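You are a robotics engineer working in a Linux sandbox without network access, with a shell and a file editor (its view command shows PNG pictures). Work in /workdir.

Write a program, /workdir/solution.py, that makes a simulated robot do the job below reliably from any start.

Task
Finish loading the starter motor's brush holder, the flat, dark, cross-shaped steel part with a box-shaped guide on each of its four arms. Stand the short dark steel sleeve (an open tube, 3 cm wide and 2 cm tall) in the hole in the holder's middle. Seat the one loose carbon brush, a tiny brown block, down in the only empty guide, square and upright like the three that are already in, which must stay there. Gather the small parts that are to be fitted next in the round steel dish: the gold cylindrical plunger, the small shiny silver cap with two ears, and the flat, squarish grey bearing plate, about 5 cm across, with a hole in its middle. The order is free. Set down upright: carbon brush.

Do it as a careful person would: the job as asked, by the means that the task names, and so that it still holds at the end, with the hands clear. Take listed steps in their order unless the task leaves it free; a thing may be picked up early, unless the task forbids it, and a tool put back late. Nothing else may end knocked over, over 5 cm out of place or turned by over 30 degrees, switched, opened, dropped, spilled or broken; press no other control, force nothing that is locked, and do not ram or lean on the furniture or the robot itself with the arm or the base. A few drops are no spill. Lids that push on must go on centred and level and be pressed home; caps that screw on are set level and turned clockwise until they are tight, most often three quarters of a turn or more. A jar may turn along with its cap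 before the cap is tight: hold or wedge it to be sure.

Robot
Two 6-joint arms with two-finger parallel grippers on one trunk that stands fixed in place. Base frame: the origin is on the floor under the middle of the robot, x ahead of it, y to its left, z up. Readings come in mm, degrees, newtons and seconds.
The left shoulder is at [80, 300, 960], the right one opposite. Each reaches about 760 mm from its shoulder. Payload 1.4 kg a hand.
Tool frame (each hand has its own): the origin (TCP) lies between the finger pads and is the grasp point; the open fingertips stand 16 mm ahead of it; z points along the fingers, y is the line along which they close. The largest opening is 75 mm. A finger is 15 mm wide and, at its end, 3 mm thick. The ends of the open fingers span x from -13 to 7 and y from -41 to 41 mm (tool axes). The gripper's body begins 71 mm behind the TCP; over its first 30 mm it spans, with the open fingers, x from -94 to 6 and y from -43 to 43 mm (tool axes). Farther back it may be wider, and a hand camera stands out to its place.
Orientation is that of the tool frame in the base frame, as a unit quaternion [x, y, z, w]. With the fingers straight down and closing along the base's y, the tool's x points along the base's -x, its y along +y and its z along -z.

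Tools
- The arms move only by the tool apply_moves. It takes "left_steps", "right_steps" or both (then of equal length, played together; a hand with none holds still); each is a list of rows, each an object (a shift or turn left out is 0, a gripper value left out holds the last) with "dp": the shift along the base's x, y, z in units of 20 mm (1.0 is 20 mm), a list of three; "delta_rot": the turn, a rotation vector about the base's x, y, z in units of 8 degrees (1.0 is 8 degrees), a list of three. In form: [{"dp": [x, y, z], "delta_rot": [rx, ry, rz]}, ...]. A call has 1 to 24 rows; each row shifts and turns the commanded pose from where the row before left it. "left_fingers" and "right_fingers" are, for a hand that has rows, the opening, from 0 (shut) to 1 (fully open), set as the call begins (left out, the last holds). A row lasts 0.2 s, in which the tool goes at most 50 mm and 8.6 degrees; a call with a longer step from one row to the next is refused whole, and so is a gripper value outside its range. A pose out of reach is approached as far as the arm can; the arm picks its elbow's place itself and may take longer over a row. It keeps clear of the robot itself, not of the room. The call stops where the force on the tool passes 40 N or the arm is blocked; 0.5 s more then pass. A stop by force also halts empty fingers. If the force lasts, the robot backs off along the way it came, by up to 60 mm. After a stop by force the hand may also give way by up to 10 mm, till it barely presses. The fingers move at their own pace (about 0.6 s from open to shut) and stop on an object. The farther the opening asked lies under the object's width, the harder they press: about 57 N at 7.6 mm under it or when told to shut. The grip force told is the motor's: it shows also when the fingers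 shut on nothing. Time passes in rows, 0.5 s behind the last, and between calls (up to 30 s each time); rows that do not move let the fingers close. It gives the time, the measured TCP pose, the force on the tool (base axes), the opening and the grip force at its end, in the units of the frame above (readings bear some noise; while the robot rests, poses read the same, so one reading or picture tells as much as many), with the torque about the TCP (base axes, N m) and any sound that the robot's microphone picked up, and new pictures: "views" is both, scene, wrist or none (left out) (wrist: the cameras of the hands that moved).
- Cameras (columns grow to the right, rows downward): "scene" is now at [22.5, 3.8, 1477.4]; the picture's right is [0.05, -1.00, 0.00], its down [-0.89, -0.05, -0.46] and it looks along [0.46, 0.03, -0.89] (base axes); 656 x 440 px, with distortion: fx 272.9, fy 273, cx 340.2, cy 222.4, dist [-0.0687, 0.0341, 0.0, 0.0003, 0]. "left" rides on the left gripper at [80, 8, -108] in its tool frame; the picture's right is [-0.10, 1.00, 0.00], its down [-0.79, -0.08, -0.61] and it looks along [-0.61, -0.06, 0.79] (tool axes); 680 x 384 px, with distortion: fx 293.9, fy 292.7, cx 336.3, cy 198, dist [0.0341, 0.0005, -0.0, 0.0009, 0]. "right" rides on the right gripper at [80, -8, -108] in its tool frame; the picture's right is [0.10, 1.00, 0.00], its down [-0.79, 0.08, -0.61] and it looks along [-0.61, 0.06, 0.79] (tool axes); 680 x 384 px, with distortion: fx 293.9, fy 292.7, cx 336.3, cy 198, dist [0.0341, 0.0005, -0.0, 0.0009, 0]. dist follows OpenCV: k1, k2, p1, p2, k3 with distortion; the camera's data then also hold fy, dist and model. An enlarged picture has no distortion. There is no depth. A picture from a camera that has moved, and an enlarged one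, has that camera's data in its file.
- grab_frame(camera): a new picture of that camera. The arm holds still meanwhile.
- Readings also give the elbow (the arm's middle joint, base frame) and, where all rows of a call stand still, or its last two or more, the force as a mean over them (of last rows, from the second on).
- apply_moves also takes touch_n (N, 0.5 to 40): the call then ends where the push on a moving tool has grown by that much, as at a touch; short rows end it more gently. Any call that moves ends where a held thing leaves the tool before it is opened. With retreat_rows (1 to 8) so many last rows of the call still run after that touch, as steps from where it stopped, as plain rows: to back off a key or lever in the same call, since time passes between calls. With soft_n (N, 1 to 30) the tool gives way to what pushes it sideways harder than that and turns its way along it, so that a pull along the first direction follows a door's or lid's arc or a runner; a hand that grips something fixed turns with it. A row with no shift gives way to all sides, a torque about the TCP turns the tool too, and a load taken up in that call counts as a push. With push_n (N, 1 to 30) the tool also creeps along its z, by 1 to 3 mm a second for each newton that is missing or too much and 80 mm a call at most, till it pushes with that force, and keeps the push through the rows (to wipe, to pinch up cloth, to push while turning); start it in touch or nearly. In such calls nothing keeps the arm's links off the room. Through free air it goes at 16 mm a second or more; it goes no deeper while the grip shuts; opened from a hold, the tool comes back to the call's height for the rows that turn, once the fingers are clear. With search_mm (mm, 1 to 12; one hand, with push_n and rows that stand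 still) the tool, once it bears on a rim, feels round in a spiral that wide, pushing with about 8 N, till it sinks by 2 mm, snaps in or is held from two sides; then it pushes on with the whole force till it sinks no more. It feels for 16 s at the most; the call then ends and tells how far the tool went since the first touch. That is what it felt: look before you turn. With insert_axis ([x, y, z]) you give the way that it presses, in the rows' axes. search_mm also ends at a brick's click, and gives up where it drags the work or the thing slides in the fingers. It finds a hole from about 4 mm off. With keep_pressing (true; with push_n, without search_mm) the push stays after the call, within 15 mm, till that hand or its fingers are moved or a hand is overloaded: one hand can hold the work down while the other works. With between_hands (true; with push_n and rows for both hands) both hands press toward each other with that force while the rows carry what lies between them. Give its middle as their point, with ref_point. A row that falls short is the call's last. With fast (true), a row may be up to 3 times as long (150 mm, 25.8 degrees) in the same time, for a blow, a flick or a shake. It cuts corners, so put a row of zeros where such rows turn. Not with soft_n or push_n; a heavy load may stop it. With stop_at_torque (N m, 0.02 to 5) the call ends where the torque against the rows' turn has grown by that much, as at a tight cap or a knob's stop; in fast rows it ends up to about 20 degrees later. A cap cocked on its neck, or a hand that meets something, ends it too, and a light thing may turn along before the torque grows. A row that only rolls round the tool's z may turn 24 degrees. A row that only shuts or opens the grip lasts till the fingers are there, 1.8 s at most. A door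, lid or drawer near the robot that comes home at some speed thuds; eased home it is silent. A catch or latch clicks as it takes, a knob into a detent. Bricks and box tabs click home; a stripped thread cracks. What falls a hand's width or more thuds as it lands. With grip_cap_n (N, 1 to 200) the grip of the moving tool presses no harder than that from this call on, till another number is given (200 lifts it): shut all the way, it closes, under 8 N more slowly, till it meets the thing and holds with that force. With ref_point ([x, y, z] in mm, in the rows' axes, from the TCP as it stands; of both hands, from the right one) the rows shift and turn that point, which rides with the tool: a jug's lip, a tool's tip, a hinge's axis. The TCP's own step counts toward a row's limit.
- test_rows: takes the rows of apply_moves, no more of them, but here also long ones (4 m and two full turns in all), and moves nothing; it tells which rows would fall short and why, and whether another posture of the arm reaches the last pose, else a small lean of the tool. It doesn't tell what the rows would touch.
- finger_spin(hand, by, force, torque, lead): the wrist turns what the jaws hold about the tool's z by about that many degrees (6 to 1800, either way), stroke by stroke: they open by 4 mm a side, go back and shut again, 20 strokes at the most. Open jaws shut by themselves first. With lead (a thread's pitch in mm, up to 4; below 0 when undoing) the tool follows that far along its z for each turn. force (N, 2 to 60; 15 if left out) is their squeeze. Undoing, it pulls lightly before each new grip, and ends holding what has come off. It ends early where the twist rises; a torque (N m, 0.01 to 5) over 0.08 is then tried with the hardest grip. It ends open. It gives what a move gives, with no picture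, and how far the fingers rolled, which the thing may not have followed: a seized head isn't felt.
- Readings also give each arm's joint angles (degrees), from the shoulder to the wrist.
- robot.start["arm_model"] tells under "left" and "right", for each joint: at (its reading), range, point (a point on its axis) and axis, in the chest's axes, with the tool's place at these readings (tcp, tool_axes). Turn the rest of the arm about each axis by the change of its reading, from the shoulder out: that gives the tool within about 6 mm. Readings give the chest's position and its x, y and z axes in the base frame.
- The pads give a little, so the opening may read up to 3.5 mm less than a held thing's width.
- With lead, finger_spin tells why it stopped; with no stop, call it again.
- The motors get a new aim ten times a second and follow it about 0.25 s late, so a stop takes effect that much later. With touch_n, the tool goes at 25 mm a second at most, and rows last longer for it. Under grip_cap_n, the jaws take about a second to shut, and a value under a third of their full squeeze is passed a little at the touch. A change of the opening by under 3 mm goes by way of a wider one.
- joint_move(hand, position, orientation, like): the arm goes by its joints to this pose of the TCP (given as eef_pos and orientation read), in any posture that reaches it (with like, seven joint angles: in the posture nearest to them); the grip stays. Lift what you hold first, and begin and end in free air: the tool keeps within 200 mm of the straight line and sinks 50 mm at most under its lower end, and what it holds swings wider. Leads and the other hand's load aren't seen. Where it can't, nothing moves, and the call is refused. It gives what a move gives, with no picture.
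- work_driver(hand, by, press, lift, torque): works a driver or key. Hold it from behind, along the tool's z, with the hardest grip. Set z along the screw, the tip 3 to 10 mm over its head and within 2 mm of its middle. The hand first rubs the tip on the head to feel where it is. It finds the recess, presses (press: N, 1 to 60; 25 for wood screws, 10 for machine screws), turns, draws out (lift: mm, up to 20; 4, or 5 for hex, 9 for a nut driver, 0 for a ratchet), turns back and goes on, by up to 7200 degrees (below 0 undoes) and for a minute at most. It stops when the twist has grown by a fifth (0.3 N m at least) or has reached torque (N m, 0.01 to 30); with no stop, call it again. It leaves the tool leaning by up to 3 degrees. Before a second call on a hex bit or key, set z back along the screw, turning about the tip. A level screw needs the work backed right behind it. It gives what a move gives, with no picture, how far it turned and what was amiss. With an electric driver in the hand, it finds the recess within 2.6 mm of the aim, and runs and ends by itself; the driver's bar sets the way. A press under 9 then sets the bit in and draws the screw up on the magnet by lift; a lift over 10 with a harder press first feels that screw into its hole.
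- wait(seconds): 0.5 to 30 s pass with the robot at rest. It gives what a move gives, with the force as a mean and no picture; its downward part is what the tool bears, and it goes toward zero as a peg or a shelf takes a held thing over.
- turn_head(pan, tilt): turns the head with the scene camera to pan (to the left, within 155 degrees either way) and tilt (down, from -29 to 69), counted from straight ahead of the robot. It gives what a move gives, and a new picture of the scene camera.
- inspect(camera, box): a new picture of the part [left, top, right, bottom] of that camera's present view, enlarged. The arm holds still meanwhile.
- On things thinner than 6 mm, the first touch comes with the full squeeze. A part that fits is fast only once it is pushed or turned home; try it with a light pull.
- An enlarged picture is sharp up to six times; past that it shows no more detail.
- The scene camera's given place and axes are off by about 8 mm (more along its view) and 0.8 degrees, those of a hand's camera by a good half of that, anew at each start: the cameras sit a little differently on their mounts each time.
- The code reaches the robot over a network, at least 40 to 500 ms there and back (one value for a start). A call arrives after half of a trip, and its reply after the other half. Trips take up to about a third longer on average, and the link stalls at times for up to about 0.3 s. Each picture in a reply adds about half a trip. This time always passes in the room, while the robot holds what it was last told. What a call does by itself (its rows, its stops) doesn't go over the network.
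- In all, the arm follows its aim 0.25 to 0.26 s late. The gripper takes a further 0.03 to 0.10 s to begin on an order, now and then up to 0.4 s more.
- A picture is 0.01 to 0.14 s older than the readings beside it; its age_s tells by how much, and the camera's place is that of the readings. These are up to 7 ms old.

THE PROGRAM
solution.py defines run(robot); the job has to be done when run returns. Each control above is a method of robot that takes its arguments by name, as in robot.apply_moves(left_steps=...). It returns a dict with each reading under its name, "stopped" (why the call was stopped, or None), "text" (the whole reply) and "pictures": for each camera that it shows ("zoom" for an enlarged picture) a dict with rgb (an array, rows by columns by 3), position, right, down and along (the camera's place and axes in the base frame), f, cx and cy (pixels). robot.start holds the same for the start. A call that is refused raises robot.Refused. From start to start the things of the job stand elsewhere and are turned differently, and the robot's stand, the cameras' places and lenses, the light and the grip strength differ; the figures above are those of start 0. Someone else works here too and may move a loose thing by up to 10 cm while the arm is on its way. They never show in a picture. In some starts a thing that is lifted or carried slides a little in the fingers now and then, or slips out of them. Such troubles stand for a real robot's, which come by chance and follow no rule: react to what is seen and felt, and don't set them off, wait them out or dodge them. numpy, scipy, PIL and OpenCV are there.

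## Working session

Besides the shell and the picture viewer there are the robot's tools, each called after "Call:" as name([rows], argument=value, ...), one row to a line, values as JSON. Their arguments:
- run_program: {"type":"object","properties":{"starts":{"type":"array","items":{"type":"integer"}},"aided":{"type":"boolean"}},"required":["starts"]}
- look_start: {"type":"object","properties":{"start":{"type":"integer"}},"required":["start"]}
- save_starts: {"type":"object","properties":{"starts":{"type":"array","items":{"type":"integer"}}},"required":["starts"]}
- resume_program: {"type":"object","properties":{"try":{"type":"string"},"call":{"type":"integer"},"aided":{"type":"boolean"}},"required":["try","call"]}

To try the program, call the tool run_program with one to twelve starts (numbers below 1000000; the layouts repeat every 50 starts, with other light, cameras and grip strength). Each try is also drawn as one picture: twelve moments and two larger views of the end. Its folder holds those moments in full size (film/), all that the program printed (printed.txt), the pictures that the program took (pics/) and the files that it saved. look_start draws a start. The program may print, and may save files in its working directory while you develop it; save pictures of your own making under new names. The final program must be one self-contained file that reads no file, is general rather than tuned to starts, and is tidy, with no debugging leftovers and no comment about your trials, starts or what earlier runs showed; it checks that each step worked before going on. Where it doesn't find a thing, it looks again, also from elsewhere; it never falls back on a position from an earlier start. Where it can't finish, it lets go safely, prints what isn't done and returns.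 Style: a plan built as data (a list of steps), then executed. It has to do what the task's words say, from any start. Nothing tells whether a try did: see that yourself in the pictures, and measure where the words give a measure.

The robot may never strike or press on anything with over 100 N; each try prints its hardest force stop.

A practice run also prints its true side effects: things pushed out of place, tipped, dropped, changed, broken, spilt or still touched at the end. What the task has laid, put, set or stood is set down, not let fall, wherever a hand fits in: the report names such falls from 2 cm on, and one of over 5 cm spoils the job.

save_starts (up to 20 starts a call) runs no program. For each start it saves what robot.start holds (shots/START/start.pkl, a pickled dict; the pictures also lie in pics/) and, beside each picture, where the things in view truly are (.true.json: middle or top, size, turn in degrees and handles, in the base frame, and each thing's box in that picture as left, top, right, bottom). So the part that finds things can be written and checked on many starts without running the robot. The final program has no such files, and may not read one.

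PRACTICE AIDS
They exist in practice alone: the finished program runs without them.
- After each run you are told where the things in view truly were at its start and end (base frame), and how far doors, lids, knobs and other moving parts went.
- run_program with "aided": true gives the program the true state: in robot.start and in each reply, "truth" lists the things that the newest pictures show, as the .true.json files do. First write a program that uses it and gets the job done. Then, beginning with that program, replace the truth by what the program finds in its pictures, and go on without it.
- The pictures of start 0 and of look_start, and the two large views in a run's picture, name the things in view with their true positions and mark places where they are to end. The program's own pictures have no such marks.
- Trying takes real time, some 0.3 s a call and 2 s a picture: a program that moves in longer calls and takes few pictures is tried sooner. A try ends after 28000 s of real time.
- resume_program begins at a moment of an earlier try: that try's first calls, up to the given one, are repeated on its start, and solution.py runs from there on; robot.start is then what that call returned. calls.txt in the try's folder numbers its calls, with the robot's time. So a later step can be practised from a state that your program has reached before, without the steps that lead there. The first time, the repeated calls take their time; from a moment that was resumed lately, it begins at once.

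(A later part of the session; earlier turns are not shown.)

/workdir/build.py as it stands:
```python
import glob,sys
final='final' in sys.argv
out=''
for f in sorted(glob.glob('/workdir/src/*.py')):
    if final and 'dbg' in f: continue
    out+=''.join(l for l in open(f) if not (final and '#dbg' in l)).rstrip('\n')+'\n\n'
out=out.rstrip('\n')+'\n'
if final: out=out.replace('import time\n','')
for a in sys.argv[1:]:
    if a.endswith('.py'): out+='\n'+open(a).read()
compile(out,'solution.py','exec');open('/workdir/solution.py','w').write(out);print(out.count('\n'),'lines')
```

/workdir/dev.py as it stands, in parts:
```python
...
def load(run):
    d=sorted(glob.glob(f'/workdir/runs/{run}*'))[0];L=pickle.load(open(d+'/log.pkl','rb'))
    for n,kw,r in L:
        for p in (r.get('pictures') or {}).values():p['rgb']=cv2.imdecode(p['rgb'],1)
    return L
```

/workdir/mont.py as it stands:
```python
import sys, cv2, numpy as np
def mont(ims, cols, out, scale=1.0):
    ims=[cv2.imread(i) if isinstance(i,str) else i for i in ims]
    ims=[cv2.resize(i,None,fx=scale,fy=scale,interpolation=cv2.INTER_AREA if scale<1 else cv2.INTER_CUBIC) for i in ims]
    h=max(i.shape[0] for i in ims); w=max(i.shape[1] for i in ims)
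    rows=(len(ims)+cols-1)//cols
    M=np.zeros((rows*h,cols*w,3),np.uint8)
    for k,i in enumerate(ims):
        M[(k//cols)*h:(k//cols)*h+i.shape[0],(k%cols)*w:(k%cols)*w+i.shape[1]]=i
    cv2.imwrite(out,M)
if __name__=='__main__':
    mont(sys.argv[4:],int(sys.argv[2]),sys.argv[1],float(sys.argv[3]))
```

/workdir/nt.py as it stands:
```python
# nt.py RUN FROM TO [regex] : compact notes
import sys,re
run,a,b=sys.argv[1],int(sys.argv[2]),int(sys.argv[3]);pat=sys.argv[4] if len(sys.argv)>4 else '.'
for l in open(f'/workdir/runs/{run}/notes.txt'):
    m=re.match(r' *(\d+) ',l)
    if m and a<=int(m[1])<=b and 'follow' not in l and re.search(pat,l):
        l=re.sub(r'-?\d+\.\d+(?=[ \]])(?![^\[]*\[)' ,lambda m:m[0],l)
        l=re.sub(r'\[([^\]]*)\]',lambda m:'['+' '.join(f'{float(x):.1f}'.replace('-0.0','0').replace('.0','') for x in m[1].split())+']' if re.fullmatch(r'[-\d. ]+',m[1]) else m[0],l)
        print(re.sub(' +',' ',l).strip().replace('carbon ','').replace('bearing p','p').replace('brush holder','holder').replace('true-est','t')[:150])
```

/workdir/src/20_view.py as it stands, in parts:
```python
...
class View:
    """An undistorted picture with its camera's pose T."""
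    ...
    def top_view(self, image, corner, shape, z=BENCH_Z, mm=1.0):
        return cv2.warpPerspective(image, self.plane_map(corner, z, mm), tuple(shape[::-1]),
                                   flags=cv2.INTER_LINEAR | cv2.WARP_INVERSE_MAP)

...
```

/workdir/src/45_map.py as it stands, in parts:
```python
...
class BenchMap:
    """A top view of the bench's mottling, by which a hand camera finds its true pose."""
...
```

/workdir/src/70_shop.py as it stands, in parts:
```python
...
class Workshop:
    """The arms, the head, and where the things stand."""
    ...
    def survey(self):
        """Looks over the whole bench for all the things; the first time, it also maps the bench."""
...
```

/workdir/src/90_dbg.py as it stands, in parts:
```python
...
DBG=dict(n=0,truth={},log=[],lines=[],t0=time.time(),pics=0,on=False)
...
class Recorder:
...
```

View /workdir/shots/16/pics/000_scene.png

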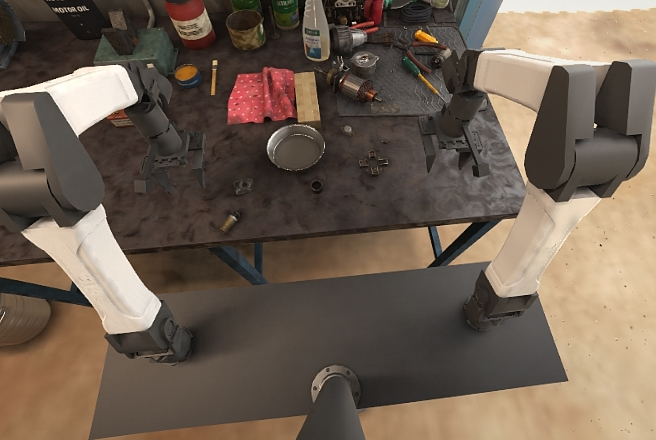

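```bash
cd /workdir; python nt.py 017_start11 0 420 "SETB|search|test|route|spot.*plate|sight.*plate|seen|insert" 2>&1 | cut -c1-120 | head -70
```

```text
11 spot plate 0.63 [381.7 241.4 800] -45 | t [-2.7 3.6 0 0]
11 route plate 0.49 left lean 20 closing 135 dish [-24 -16 13] -60
23 sight plate 0.66 598 [0.4 0.4 -0.5 0 0 0.3] | t [-3.2 3.2 0.5 -0.3]
26 sight plate 0.62 597 [0.1 0.1 0 0 0 0] | t [-3.2 3.1 0.5 -0.3]
42 sight plate 0.49 595 [0.7 -0.3 0.4 0 -0.1 0.8] | t [-3.2 2.7 0.6 0.1]
42 test plate [-22.3 -15.6 12.9 0.1 -0.1 -59.4]
42 route cap 0.81 left lean 30 closing 60 dish [28 -16 13] -60
66 test cap [29.7 -16.7 13.4 -0.1 0.1 -59.4]
66 route plunger 0.41 left lean 20 closing 93 dish [0 32 13] 0
89 test plunger [-0.1 33.2 12.7 0 -0.2 0.1]
89 route brush 3.35 left lean 49 closing 129 [383.6 90.8 800] 120
93 SETBACK seat the brush in the empty guide no hand gets at the brush
104 spot plate 0.41 [656.5 -0.6 806.6] 92 LIE1 | t [-144.5 141.6 7.4 -168.7]
104 route sleeve 0.42 right lean -30 closing -135 holder [0 0 0] 90
137 insert miss [-0.9 0.1 0 0 -0.1 -0.1]
140 seen miss [0.7 -0.5 0.2 -0.2 -0.3 -0.1]
145 test sleeve [-0.2 0.9 1.2 -0.3 -0.1 89.8]
155 spot plate 0.41 [656.5 -0.6 806.6] 92 LIE1 | t [-144.5 141.6 7.4 -168.7]
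155 test cap [29.7 -16.7 13.4 -0.1 0.1 -59.4]
155 test plunger [-0.1 33.2 12.7 0 -0.2 0.1]
155 test sleeve [-0.2 0.9 1.2 -0.3 -0.1 89.8]
155 route plate 3.8 left lean 49 closing 92 [453.6 45.1 806.6] 90
160 sight plate 0.29 326 [-15.3 -11 -0.1 0 0 70.9] LIE1 | t [-129.2 152.6 7.5 120.4]
160 route plate 2.02 left lean 49 closing 73 [453.2 44.8 806.6] 150
164 sight plate 0.27 328 [6.5 -5.4 -0.1 0 0 -11.3] LIE1 | t [-135.7 158 7.6 131.7]
164 route plate 4.53 right lean 49 closing 151 [453.2 44.8 806.6] 150
171 sight plate 0.18 385 [-12.9 12 0 0 0 -159.2] LIE1 | t [-122.8 146 7.6 -69.1]
171 SETBACK lay the plate in the dish the plate is not where it should be
183 spot plate 0.41 [656.5 -0.6 806.6] 92 LIE1 | t [-144.4 141.6 7.4 -168.7]
183 route plate 3.91 left lean 49 closing 92 [453.6 45 806.6] 90
188 sight plate 0.32 272 [-16.9 -6 -0.2 0 0 -18.3] LIE1 | t [-127.6 147.7 7.6 -150.4]
188 route plate 2.0 left lean 49 closing 73 [453.6 45 806.6] 90
192 sight plate 0.23 376 [-14.4 6.3 0 0 0 -10.3] LIE1 | t [-113.1 141.3 7.7 -140.1]
192 SETBACK lay the plate in the dish the plate is not where it should be
205 spot plate 0.41 [656.5 -0.6 806.6] 92 LIE1 | t [-144.5 141.6 7.4 -168.8]
205 route plate 4.1 left lean 49 closing 92 [453.6 45 806.6] 90
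210 sight plate 0.33 269 [-16.8 -5.5 -0.2 0 0 -16.9] LIE1 | t [-127.7 147.2 7.6 -151.9]
210 route plate 2.39 left lean 49 closing 75 [453.6 45 806.6] 90
214 sight plate 0.27 328 [-4.8 -4.7 0.1 0 0 77.3] LIE1 | t [-122.9 151.9 7.5 130.8]
214 route plate 3.24 right lean 49 closing 152 [453.2 44.7 806.6] 150
221 sight plate 0.21 381 [-8.4 8.1 0 0 0 -62.9] LIE1 | t [-114.4 143.8 7.5 -166.3]
221 SETBACK lay the plate in the dish the plate is not where it should be
233 spot plate 0.41 [656.5 -0.6 806.6] 92 LIE1 | t [-144.5 141.6 7.4 -168.7]
233 route plate 3.83 left lean 49 closing 92 [453.6 45 806.6] 90
238 sight plate 0.27 274 [-13.3 -7.3 -0.2 0 0 -17.9] LIE1 | t [-131.2 149 7.6 -150.8]
238 route plate 2.42 left lean 49 closing 74 [453.6 45 806.6] 90
242 sight plate 0.26 328 [-7.1 -2.1 0 0 0 76.5] LIE1 | t [-124.1 151.1 7.7 132.6]
242 route plate 3.51 right lean 49 closing 150 [453.2 44.7 806.6] 150
249 sight plate 0.18 316 [-6 6 0 0 0 30.8] LIE1 | t [-118 145.1 7.7 101.8]
249 SETBACK lay the plate in the dish the plate is not where it should be
261 spot plate 0.41 [656.5 -0.6 806.6] 92 LIE1 | t [-144.5 141.6 7.4 -168.7]
261 route plate 3.82 left lean 49 closing 92 [453.6 44.9 806.6] 90
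266 sight plate 0.27 374 [-13.4 -6.8 -0.3 0 0 -17] LIE1 | t [-131.1 148.4 7.7 -151.7]
266 route plate 2.41 left lean 49 closing 75 [453.6 44.9 806.6] 90
270 sight plate 0.21 377 [10.4 -10.4 0 0 0 -13.4] LIE1 | t [-141.4 158.8 7.7 -138.3]
270 SETBACK lay the plate in the dish the plate is not where it should be
283 spot plate 0.41 [656.5 -0.6 806.6] 92 LIE1 | t [-144.5 141.6 7.4 -168.8]
283 route plate 4.14 left lean 49 closing 92 [453.6 44.9 806.6] 90
288 sight plate 0.29 250 [-13.8 -10.2 0 0 0 71.6] LIE1 | t [-130.7 151.8 7.4 119.6]
288 route plate 1.99 left lean 49 closing 73 [453.1 44.5 806.6] 180
292 sight plate 0.27 328 [-6.9 -0.7 -0.1 0 0 -12.6] LIE1 | t [-123.8 152.5 7.5 132.2]
292 route plate 3.9 right lean 49 closing 151 [453.2 44.7 806.6] 150
299 sight plate 0.22 318 [-9.2 11.1 0.6 0.1 -0.1 120.4] LIE1 | t [-114.6 141.5 7 11.8]
299 SETBACK lay the plate in the dish the plate is not where it should be
311 spot plate 0.41 [656.5 -0.6 806.6] 92 LIE1 | t [-144.5 141.6 7.4 -168.7]
311 route plate 4.07 left lean 49 closing 92 [453.6 44.9 806.6] 90
316 sight plate 0.29 295 [-15.2 -6.9 -0.1 0 0 -18.6] LIE1 | t [-129.3 148.5 7.5 -150.1]
316 route plate 2.79 left lean 49 closing 73 [453.6 44.9 806.6] 90
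320 sight plate 0.23 377 [12.4 -8.5 -0.2 0 0 -13] LIE1 | t [-141.7 157 7.7 -137.1]
320 SETBACK lay the plate in the dish the plate is not where it should be
```

```bash
cd /workdir; python nt.py 017_start27 0 9999 | awk '/route sleeve/{f=1} f{print}' | grep -v "spot\|bearings" | cut -c1-120; ls runs/017_start27 | grep -i "sleeve\|holder" | tr '\n' ' '; du -sh runs/* | tail -8; ls -la *.pkl
```

```text
182 route sleeve 1.99 right lean -35 closing -120 holder [0 0 0] 75
187 sight sleeve 0.8 178 [-0.3 -0.1 0.4 0 0 0] | t [-2.9 10.9 -0.4 128]
190 sight sleeve 0.63 174 [0.3 -0.3 -0.4 0 0 0] | t [-3.2 11.2 0 128]
192 settle miss [1 0 1.3 0.1 0 -0.2]
193 settle miss [0.5 0.3 1 -0.1 0 0]
194 settle miss [-0.4 -0.3 0 -0.1 -0.1 0.1]
196 width 29.7 30.6
198 load sleeve 0.61 156 [-0.1 0.6 0.1 0 -0.1 0.1] 29.7 | t [-3.1 12.2 2 127.9]
200 load sleeve 0.51 156 [0.1 0 0 0 0.1 0] 29.7 | t [-3.1 13.6 2.9 128.1]
202 sight holder 0.73 456 [-0.5 -0.2 0.7 0 0 0] | t [-2.6 11 1.1 0.3]
204 load sleeve 0.53 155 [0.1 0 -0.2 0 0 0] 29.7 | t [-1.8 10.4 2.1 127.4]
206 sight holder 0.76 386 [-0.1 -0.1 0.1 0 0.1 0] | t [-2.4 11 1 0.3]
207 hover miss [-1.3 -0.1 -3.2 -0.1 0.1 -0.1]
208 hover miss [0.6 1.5 0.2 0.2 -0.2 -0.1]
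209 hover miss [-1.8 0.6 -0.6 0.1 0.3 -0.1]
210 hover miss [-1.3 1.7 -1.2 0.3 0.1 0.1]
211 hover miss [-1.6 0.3 -1.1 0 0.1 0.2]
212 entry miss [-1.7 0.1 0.9 0.1 0 0.2]
214 load sleeve 0.56 156 [0.1 -0.1 0 0.1 0 0.1] 29.7 | t [-1.9 10.7 1.8 128.2]
216 sight holder 0.74 456 [0 0.1 0.4 0 0 -0.1] | t [-2.5 11 0.6 0.3]
217 hover miss [-0.3 0.3 2.2 0.1 -0.2 0]
218 entry miss [-0.6 -0.1 0.9 -0.2 0.1 0]
219 insert miss [0.6 0.2 1.3 -0.1 -0.4 -0.1]
220 load sleeve 0.73 156 [0.1 -0.2 0 0 -0.1 0.1] 29.7 | t [-3.3 12.3 2.1 128.4]
222 sight holder 0.74 460 [0.3 0.3 0.2 0.1 0 0] | t [-2.7 10.6 0.4 0.4]
222 seen miss [1.2 1.2 1.3 -0.1 -0.3 0.1]
226 sight holder 0.81 582 [-0.1 0.1 0.1 0 0 0] | t [-2.6 10.6 0.3 0.4]
227 sight sleeve 0.83 179 [0.4 -0.4 0.8 -0.3 0.8 0] | t [-2 11.8 -2 127.3]
227 test sleeve [0.2 0.4 1.3 -0.9 0.2 75]
237 test plate [-25.5 -12.4 13.4 0.2 -0.1 -56.8]
237 test cap [28.9 -14.5 14.8 0.6 -0.5 -39.5]
237 test plunger [0.1 34.4 13.6 -0.5 0.2 -179.9]
237 test brush [25.8 -0.6 4.2 0.2 0 0]
237 test sleeve [0.2 0.4 1.3 -0.9 0.2 75]
237 calls 237 pics 108 wall 592 cpu 121
o166_brush_holder.jpg o170_brush_holder.jpg o177_brush_holder.jpg o181_brush_holder.jpg o187_sleeve.jpg o190_sleeve.jpg o198_held_sleeve.jpg o200_held_sleeve.jpg o202_brush_holder.jpg o204_held_sleeve.jpg o206_brush_holder.jpg o214_held_sleeve.jpg o216_brush_holder.jpg o220_held_sleeve.jpg o222_brush_holder.jpg o226_brush_holder.jpg o227_sleeve.jpg 3.6M	runs/016_start13
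3.3M	runs/016_start4
186M	runs/017_start11
74M	runs/017_start13
168M	runs/017_start14
69M	runs/017_start16
170M	runs/017_start17
100M	runs/017_start27
-rw-r--r-- 1 agent agent 47951 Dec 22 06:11 obs.pkl
```

```bash
cd /workdir; cat > t26.py <<'E'
import pickle,sys
L=pickle.load(open(f'runs/{sys.argv[1]}/log.pkl','rb'))
last=None
for i,(n,kw,r) in enumerate(L):
    if i<int(sys.argv[3]):continue
    for t in r.get('truth') or []:
        if t['name'] in sys.argv[2].split(','):
            s=str({k:v for k,v in t.items() if k in('name','centre','foot_top_z','yaw','tilt')})
            if s!=last: print(i,n,s)
            last=s
E
python t26.py 017_start27 "keeper sleeve" 210;python t26.py 017_start27 "brush holder" 210; ls runs/017_start27 | grep -v "^o"; cd runs/017_start27; python ../../mont.py /workdir/v/a.jpg 2 0.8 o226* o227*
```

```text
210 apply_moves {'name': 'keeper sleeve', 'centre': [570.0, -99.0, 828.0], 'yaw': 113.0, 'tilt': 0, 'foot_top_z': [819.0, 837.0]}
211 apply_moves {'name': 'keeper sleeve', 'centre': [569.0, -100.0, 828.0], 'yaw': 113.0, 'tilt': 0, 'foot_top_z': [819.0, 837.0]}
212 apply_moves {'name': 'keeper sleeve', 'centre': [569.0, -100.0, 818.0], 'yaw': 113.0, 'tilt': 0, 'foot_top_z': [809.0, 827.0]}
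213 apply_moves {'name': 'keeper sleeve', 'centre': [569.0, -99.0, 827.0], 'yaw': 113.0, 'tilt': 0, 'foot_top_z': [818.0, 836.0]}
217 apply_moves {'name': 'keeper sleeve', 'centre': [571.0, -99.0, 832.0], 'yaw': 113.0, 'tilt': 0, 'foot_top_z': [823.0, 841.0]}
218 apply_moves {'name': 'keeper sleeve', 'centre': [570.0, -99.0, 819.0], 'yaw': 113.0, 'tilt': 0, 'foot_top_z': [810.0, 828.0]}
219 apply_moves {'name': 'keeper sleeve', 'centre': [571.0, -98.0, 812.0], 'yaw': 113.0, 'tilt': 0, 'foot_top_z': [803.0, 821.0]}
223 apply_moves {'name': 'keeper sleeve', 'centre': [571.0, -99.0, 811.0], 'yaw': 112.0, 'tilt': 6, 'foot_top_z': [799.0, 822.0]}
210 apply_moves {'name': 'brush holder', 'centre': [570.0, -100.0, 806.0], 'yaw': -90.0, 'tilt': 0, 'foot_top_z': [800.0, 813.0]}
calls.txt
cp101.pkl
cp126.pkl
cp14.pkl
cp148.pkl
cp182.pkl
cp45.pkl
cp75.pkl
film.png
log.pkl
notes.txt
printed.txt
solution.py
views.pkl
```

View /workdir/v/a.jpg

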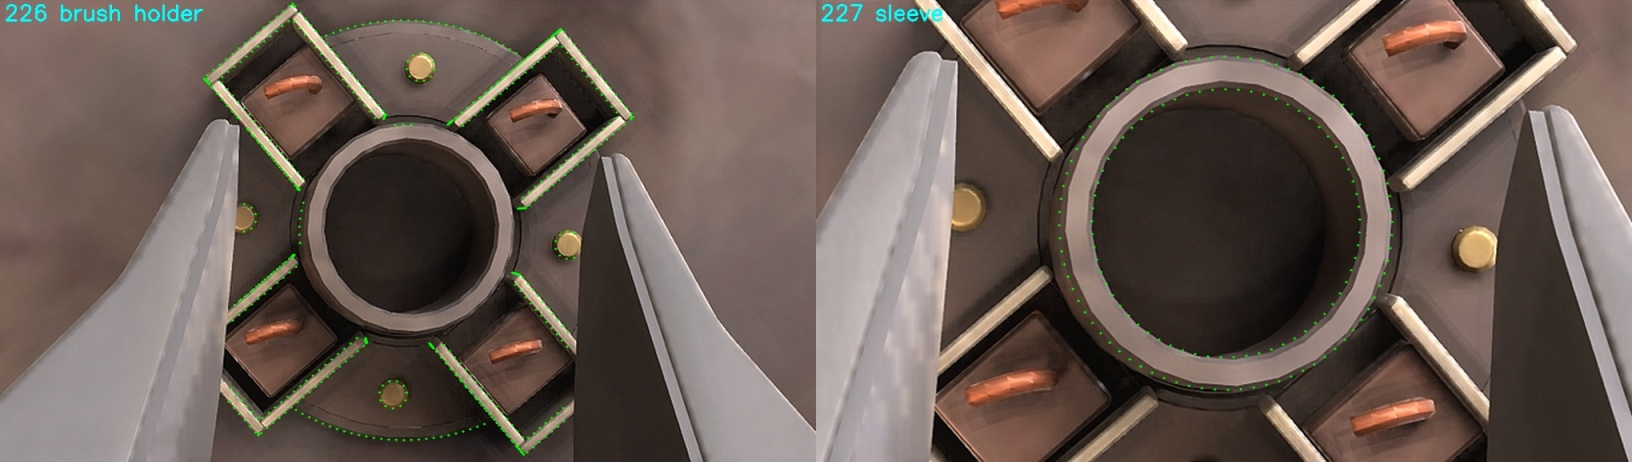

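```bash
cd /workdir; python nt.py 017_start17 0 330 "SETB|search|test|route|spot.*plate|sight.*plate|load plate|width|settle" 2>&1 | cut -c1-125 | head -64
```

```text
13 spot plate 0.6 [480.5 309.2 800] 41 | t [7.5 3.8 0 -0.4]
13 route plate 0.71 left lean 20 closing 131 dish [-24 -16 13] 20
25 sight plate 0.61 608 [0.6 0.7 -0.6 0 0 0.2] | t [6.9 3 0.6 -0.6]
28 sight plate 0.61 602 [-0.1 -0.2 0.2 0 0 0] | t [7 3.2 0.4 -0.6]
30 settle miss [-0.5 -0.3 -0.3 0 0.1 0.1]
32 width 42.3 43
35 SETBACK lay the plate in the dish stopped in row 19 (left hand): the held thing left the tool; the commanded pose is now t
47 spot plate 0.26 [336.6 -374.9 806.6] -138 LIE1 | t [222.4 560.9 6.4 149.6]
60 search plate [336.6 -374.9 800] 0.32 [354.1 -353.8 806.6]
61 sight plate 0.32 355 [-0.3 0.1 0 0 0.1 0.1] LIE1 | t [205.2 539.7 6.4 -168.2]
66 search plate [557.1 177.8 813] 0.25 [603.8 204.6 819.9]
67 sight plate 0.21 308 [-2.2 -0.1 0 0 -0.1 -1] LIE1 | t [-42.6 -18.5 -6.8 -129.3]
71 search plate [594.7 169.2 813] 0.23 [579 189.8 819.4]
72 sight plate 0.22 335 [0.7 0 0 0 0 -1] LIE1 | t [-20.7 -3.8 -6.3 29.2]
78 search plate [564.6 -53.8 813] 0.3 [578.1 -37.5 820.1]
79 sight plate 0.27 333 [-6.7 -6.3 0.4 0 0.1 178.3] LIE1 | t [-12.4 229.8 -7.5 101.7]
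85 search plate [620 140 813] 0.25 [610.5 109.9 819.4]
86 sight plate 0.23 316 [-1.2 0.7 -0.1 0 0 1.8] LIE1 | t [-50.3 75.5 -6.3 -54.2]
90 search plate [480 140 800] 0.21 [551.4 83.2 806.6]
91 sight plate 0.21 337 [0.1 1.1 0 -0.1 0.1 -0.1] LIE1 | t [7.5 101.7 6.4 141.9]
95 search plate [620 280 800] 0.25 [670.4 232.8 806.6]
96 sight plate 0.21 335 [-6.1 4.5 0 -0.1 0.1 3.1] LIE1 | t [-105.3 -51.4 6.4 -38.2]
100 search plate [480 280 800] 0.09 [407.8 240.6 806.6]
105 search plate [620 0 800] 0.19 [643.8 65.8 806.6]
110 search plate [480 0 800] 0.15 [420.4 19.3 800]
115 search plate [340 140 800] 0.27 [407 205.8 806.6]
116 sight plate 0.25 208 [0.4 -5.3 0 0 0.1 -0.1] LIE1 | t [151.6 -14.5 6.4 11.5]
120 search plate [340 280 800] 0.23 [331.7 339.7 806.5]
121 sight plate 0.22 316 [4.4 1.8 0 0.1 -0.2 89.6] LIE1 | t [222.9 -155.5 6.5 133.3]
126 search plate [620 420 800] 0.1 [697.1 364.2 807.1]
130 search plate [480 420 800] 0.13 [411.7 491.1 806.6]
136 search plate [340 0 800] 0.24 [335.2 -16.4 806.6]
137 sight plate 0.28 307 [-0.1 1.4 0 0 0 0] LIE1 | t [223.9 201.1 6.4 11.7]
141 search plate [620 -140 800] 0.17 [690.6 -198.1 806.4]
146 search plate [340 420 800] 0.31 [353 381.9 806.5]
147 sight plate 0.26 359 [0.7 -0.8 0 0 0.1 1.7] LIE1 | t [205.3 -195 6.5 -169.5]
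152 search plate [480 -140 800] 0.07 [556.7 -177.3 806.6]
156 search plate [340 -140 800] 0.25 [409 -64.3 806.6]
157 sight plate 0.19 359 [0.5 2.3 0 0 -0.1 0.5] LIE1 | t [149.5 247.9 6.3 11.4]
161 search plate [620 -280 800] 0.13 [694.4 -262.8 806.4]
166 search plate [480 -280 800] 0.17 [412.1 -311.6 806.5]
170 search plate [340 -280 800] 0.28 [355 -262.6 806.6]
171 sight plate 0.27 285 [-0.3 -0.1 0 0 0.1 0] LIE1 | t [204.3 448.8 6.4 -168.4]
176 search plate [620 -420 800] 0.33 [695.5 -426.3 806.7]
177 sight plate 0.28 329 [-2.5 -2.9 -0.1 -0.3 0 89.5] LIE1 | t [-133.9 615.2 6.4 -163.7]
182 search plate [480 -420 800] 0.23 [421.6 -472.7 806.6]
183 sight plate 0.17 278 [-5.2 -0.4 0 0.1 0 0.6] LIE1 | t [142.6 659.1 6.5 11.8]
188 search plate [340 -420 800] 0.4 [405.9 -427.5 806.6]
189 sight plate 0.34 302 [-3.7 0 0 0.1 0.1 0] LIE1 | t [156.8 613.5 6.4 -78.3]
189 route plate 2.42 right lean -30 closing -180 [402 -147.1 806.6] 120
193 sight plate 0.49 329 [10 -5.3 0 0 0 -90.2] LIE1 | t [146.8 618.8 6.4 11.9]
193 route plate 2.43 right lean -30 closing -180 [402.6 -117.5 806.6] 30
197 sight plate 0.43 330 [0.7 -0.4 0 0 0 -0.1] LIE1 | t [146.1 619.2 6.4 12]
200 sight plate 0.38 294 [0.5 0.7 0 0 0 0] LIE1 | t [145.6 618.5 6.4 12]
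202 settle miss [-0.1 -0.2 0.2 -0.2 -0.1 -0.1]
204 width 46.5 48.9
205 SETBACK lay the plate in the dish the plate has slipped out
218 spot plate 0.26 [336.6 -374.9 806.6] -138 LIE1 | t [222.4 560.9 6.4 149.6]
223 search plate [336.6 -374.9 800] 0.26 [355.3 -355.6 806.5]
224 sight plate 0.24 315 [5.5 -3.7 0 -0.1 -0.1 89.1] LIE1 | t [198.2 545.3 6.5 -162.5]
229 search plate [416.9 -432.6 800] 0.37 [410.2 -427.6 806.6]
230 sight plate 0.35 330 [-0.3 0 0 0 0 -0.2] LIE1 | t [149 613.6 6.3 -78.7]
230 route plate 2.44 right lean -30 closing -179 [402 -117.8 806.6] 120
234 sight plate 0.42 328 [3.1 -4.9 0 0 0 -90.5] LIE1 | t [145.9 618.5 6.3 11.8]
```

```bash
cd /workdir; cat dev.py; cat > t27.py <<'E'
exec(open('dev.py').read())
import pickle
out={}
for s in (11,13,14,16,17,27):
    L=pickle.load(open(f'runs/017_start{s}/log.pkl','rb'))
    k=[i for i,l in enumerate(L) if l[0]=='turn_head'][0]
    out[s]=L[:k+10]
    print(s,len(L),[l[0][:4] for l in L[k:k+11]])
pickle.dump(out,open('heads.pkl','wb'))
E
python t27.py; ls -la heads.pkl
```

```text
import glob,pickle,os
for _f in sorted(glob.glob('/workdir/src/*.py')): exec(compile(open(_f).read(),_f,'exec'))
from mont import mont
np.set_printoptions(precision=2,suppress=True,linewidth=200,floatmode='fixed',sign=' ')
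def draw(view,items,z=2,crop=None,gain=1.4):
    im=cv2.resize(cv2.convertScaleAbs(view.rgb[...,::-1],alpha=gain),None,fx=z,fy=z,interpolation=cv2.INTER_CUBIC);allp=[]
    for it,col in zip(items,[(0,255,0),(0,255,255),(255,255,0),(255,0,255),(0,0,255),(255,128,0)]*3):
        P=it[0].seen(it[1],view.eye,it[2] if len(it)>2 else ())[0]
        if not len(P):continue
        uv=(view.project(P)+.5)*z-.5;allp.append(uv)
        for u,v in uv:
            if abs(u)<1e4 and abs(v)<1e4: cv2.circle(im,(int(u*16),int(v*16)),12,col,-1,cv2.LINE_AA,4)
    if crop:
        c=np.vstack(allp);c=(c.min(0)+c.max(0))/2
        im=cv2.getRectSubPix(im,crop,(float(c[0]),float(c[1])))
    return im
def load(run):
    d=sorted(glob.glob(f'/workdir/runs/{run}*'))[0];L=pickle.load(open(d+'/log.pkl','rb'))
    for n,kw,r in L:
        for p in (r.get('pictures') or {}).values():p['rgb']=cv2.imdecode(p['rgb'],1)
    return LTraceback (most recent call last):
  File "/workdir/t27.py", line 1, in <module>
    exec(open('dev.py').read())
    ~~~~^^^^^^^^^^^^^^^^^^^^^^^
  File "<string>", line 2, in <module>
  File "/workdir/src/10_geom.py", line 9, in <module>
    from scipy.spatial import ConvexHull
    from ._kdtree import *
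    from ._ckdtree import cKDTree, cKDTreeNode  # type: ignore[import-not-found]
    ^^^^^^^^^^^^^^^^^^^^^^^^^^^^^^^^^^^^^^^^^^
  File "scipy/spatial/_ckdtree.pyx", line 11, in init scipy.spatial._ckdtree
    from ._base import *
    from ._sputils import (asmatrix, check_reshape_kwargs, check_shape,
                           get_sum_dtype, isdense, isscalarlike, _todata,
                           matrix, validateaxis, getdtype, is_pydata_spmatrix)
    from scipy._lib._util import np_long, np_ulong
    from scipy._lib._array_api import (Array, array_namespace, is_lazy_array,
                                       is_numpy, is_marray, xp_result_device,
                                       xp_size, xp_result_type)
    from scipy._lib.array_api_compat import (
    ...<11 lines>...
    )
    from numpy import *  # noqa: F403  # pyright: ignore[reportWildcardImportFromLibrary]
    ^^^^^^^^^^^^^^^^^^^
  File "<frozen importlib._bootstrap>", line 1418, in _handle_fromlist
  File "<frozen importlib._bootstrap>", line 1420, in _handle_fromlist
    import numpy.testing as testing
    from ._private import extbuild
    import pathlib
    from ._local import *
    import ntpath
  File "<frozen importlib._bootstrap>", line 1360, in _find_and_load
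  File "<frozen importlib._bootstrap>", line 1331, in _find_and_load_unlocked
  File "<frozen importlib._bootstrap>", line 935, in _load_unlocked
  File "<frozen importlib._bootstrap>", line 1176, in exec_module
  File "<frozen ntpath>", line 172, in <module>
  File "/workdir/nt.py", line 3, in <module>
    run,a,b=sys.argv[1],int(sys.argv[2]),int(sys.argv[3]);pat=sys.argv[4] if len(sys.argv)>4 else '.'
            ~~~~~~~~^^^
IndexError: list index out of range
ls: cannot access 'heads.pkl': No such file or directory
```

```bash
cd /workdir; mv nt.py nts.py; rm -rf __pycache__/nt.*; python t27.py; ls -la heads.pkl
cat > t28.py <<'E'
exec(open('dev.py').read())
H=pickle.load(open('heads.pkl','rb'));ims=[]
for s,L in H.items():
    V=[View(dict(r['pictures']['zoom'],rgb=cv2.imdecode(r['pictures']['zoom']['rgb'],1))) for n,kw,r in L if n=='inspect'][:8]
    tot=np.zeros(BenchMap.SHAPE+(3,),np.float32);cov=np.zeros(BenchMap.SHAPE,np.float32)
    for v in V:
        k=cv2.erode(v.top_view(np.ones(v.size[::-1],np.uint8),BenchMap.CORNER,BenchMap.SHAPE),np.ones((3,3)))
        tot+=v.top_view(v.rgb,BenchMap.CORNER,BenchMap.SHAPE)*k[...,None];cov+=k
    im=(tot/np.maximum(cov,1)[...,None])[::-1,::-1,::-1]
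    ims.append(cv2.resize(cv2.convertScaleAbs(im,alpha=1.4),None,fx=.7,fy=.7,interpolation=cv2.INTER_AREA))
cv2.imwrite('v/a.jpg',np.vstack([np.hstack(ims[i:i+2]) for i in (0,2,4)]))
E
python t28.py
```

```text
Traceback (most recent call last):
  File "/workdir/t27.py", line 5, in <module>
    L=pickle.load(open(f'runs/017_start{s}/log.pkl','rb'))
                  ~~~~^^^^^^^^^^^^^^^^^^^^^^^^^^^^^^^^^^^
FileNotFoundError: [Errno 2] No such file or directory: 'runs/017_start11/log.pkl'
ls: cannot access 'heads.pkl': No such file or directory
Traceback (most recent call last):
  File "/workdir/t28.py", line 2, in <module>
    H=pickle.load(open('heads.pkl','rb'));ims=[]
                  ~~~~^^^^^^^^^^^^^^^^^^
FileNotFoundError: [Errno 2] No such file or directory: 'heads.pkl'
```

View /workdir/v/a.jpg

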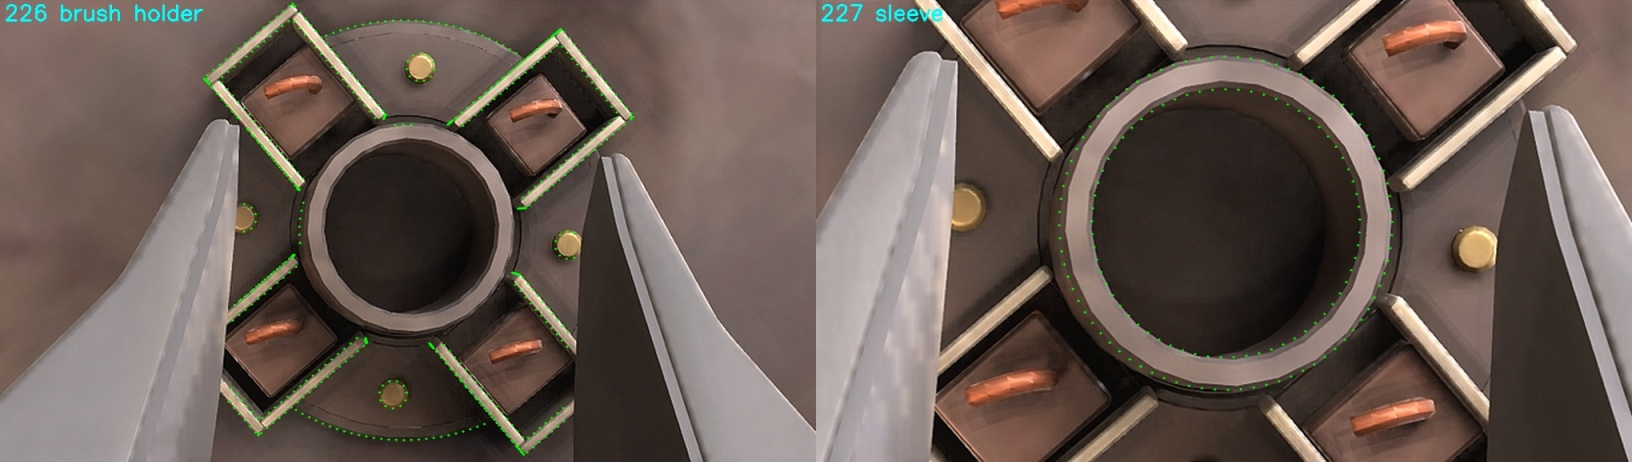

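```bash
cd /workdir; cat > e10.py <<'E'
def _run(robot):
    robot=Recorder(robot);shop=Workshop(robot);shop.survey()
    print('|'.join(l[9:].split('[')[0] for l in DBG['lines'] if ' spot ' in l))
E
python build.py e10.py
```

```text
1805 lines
```

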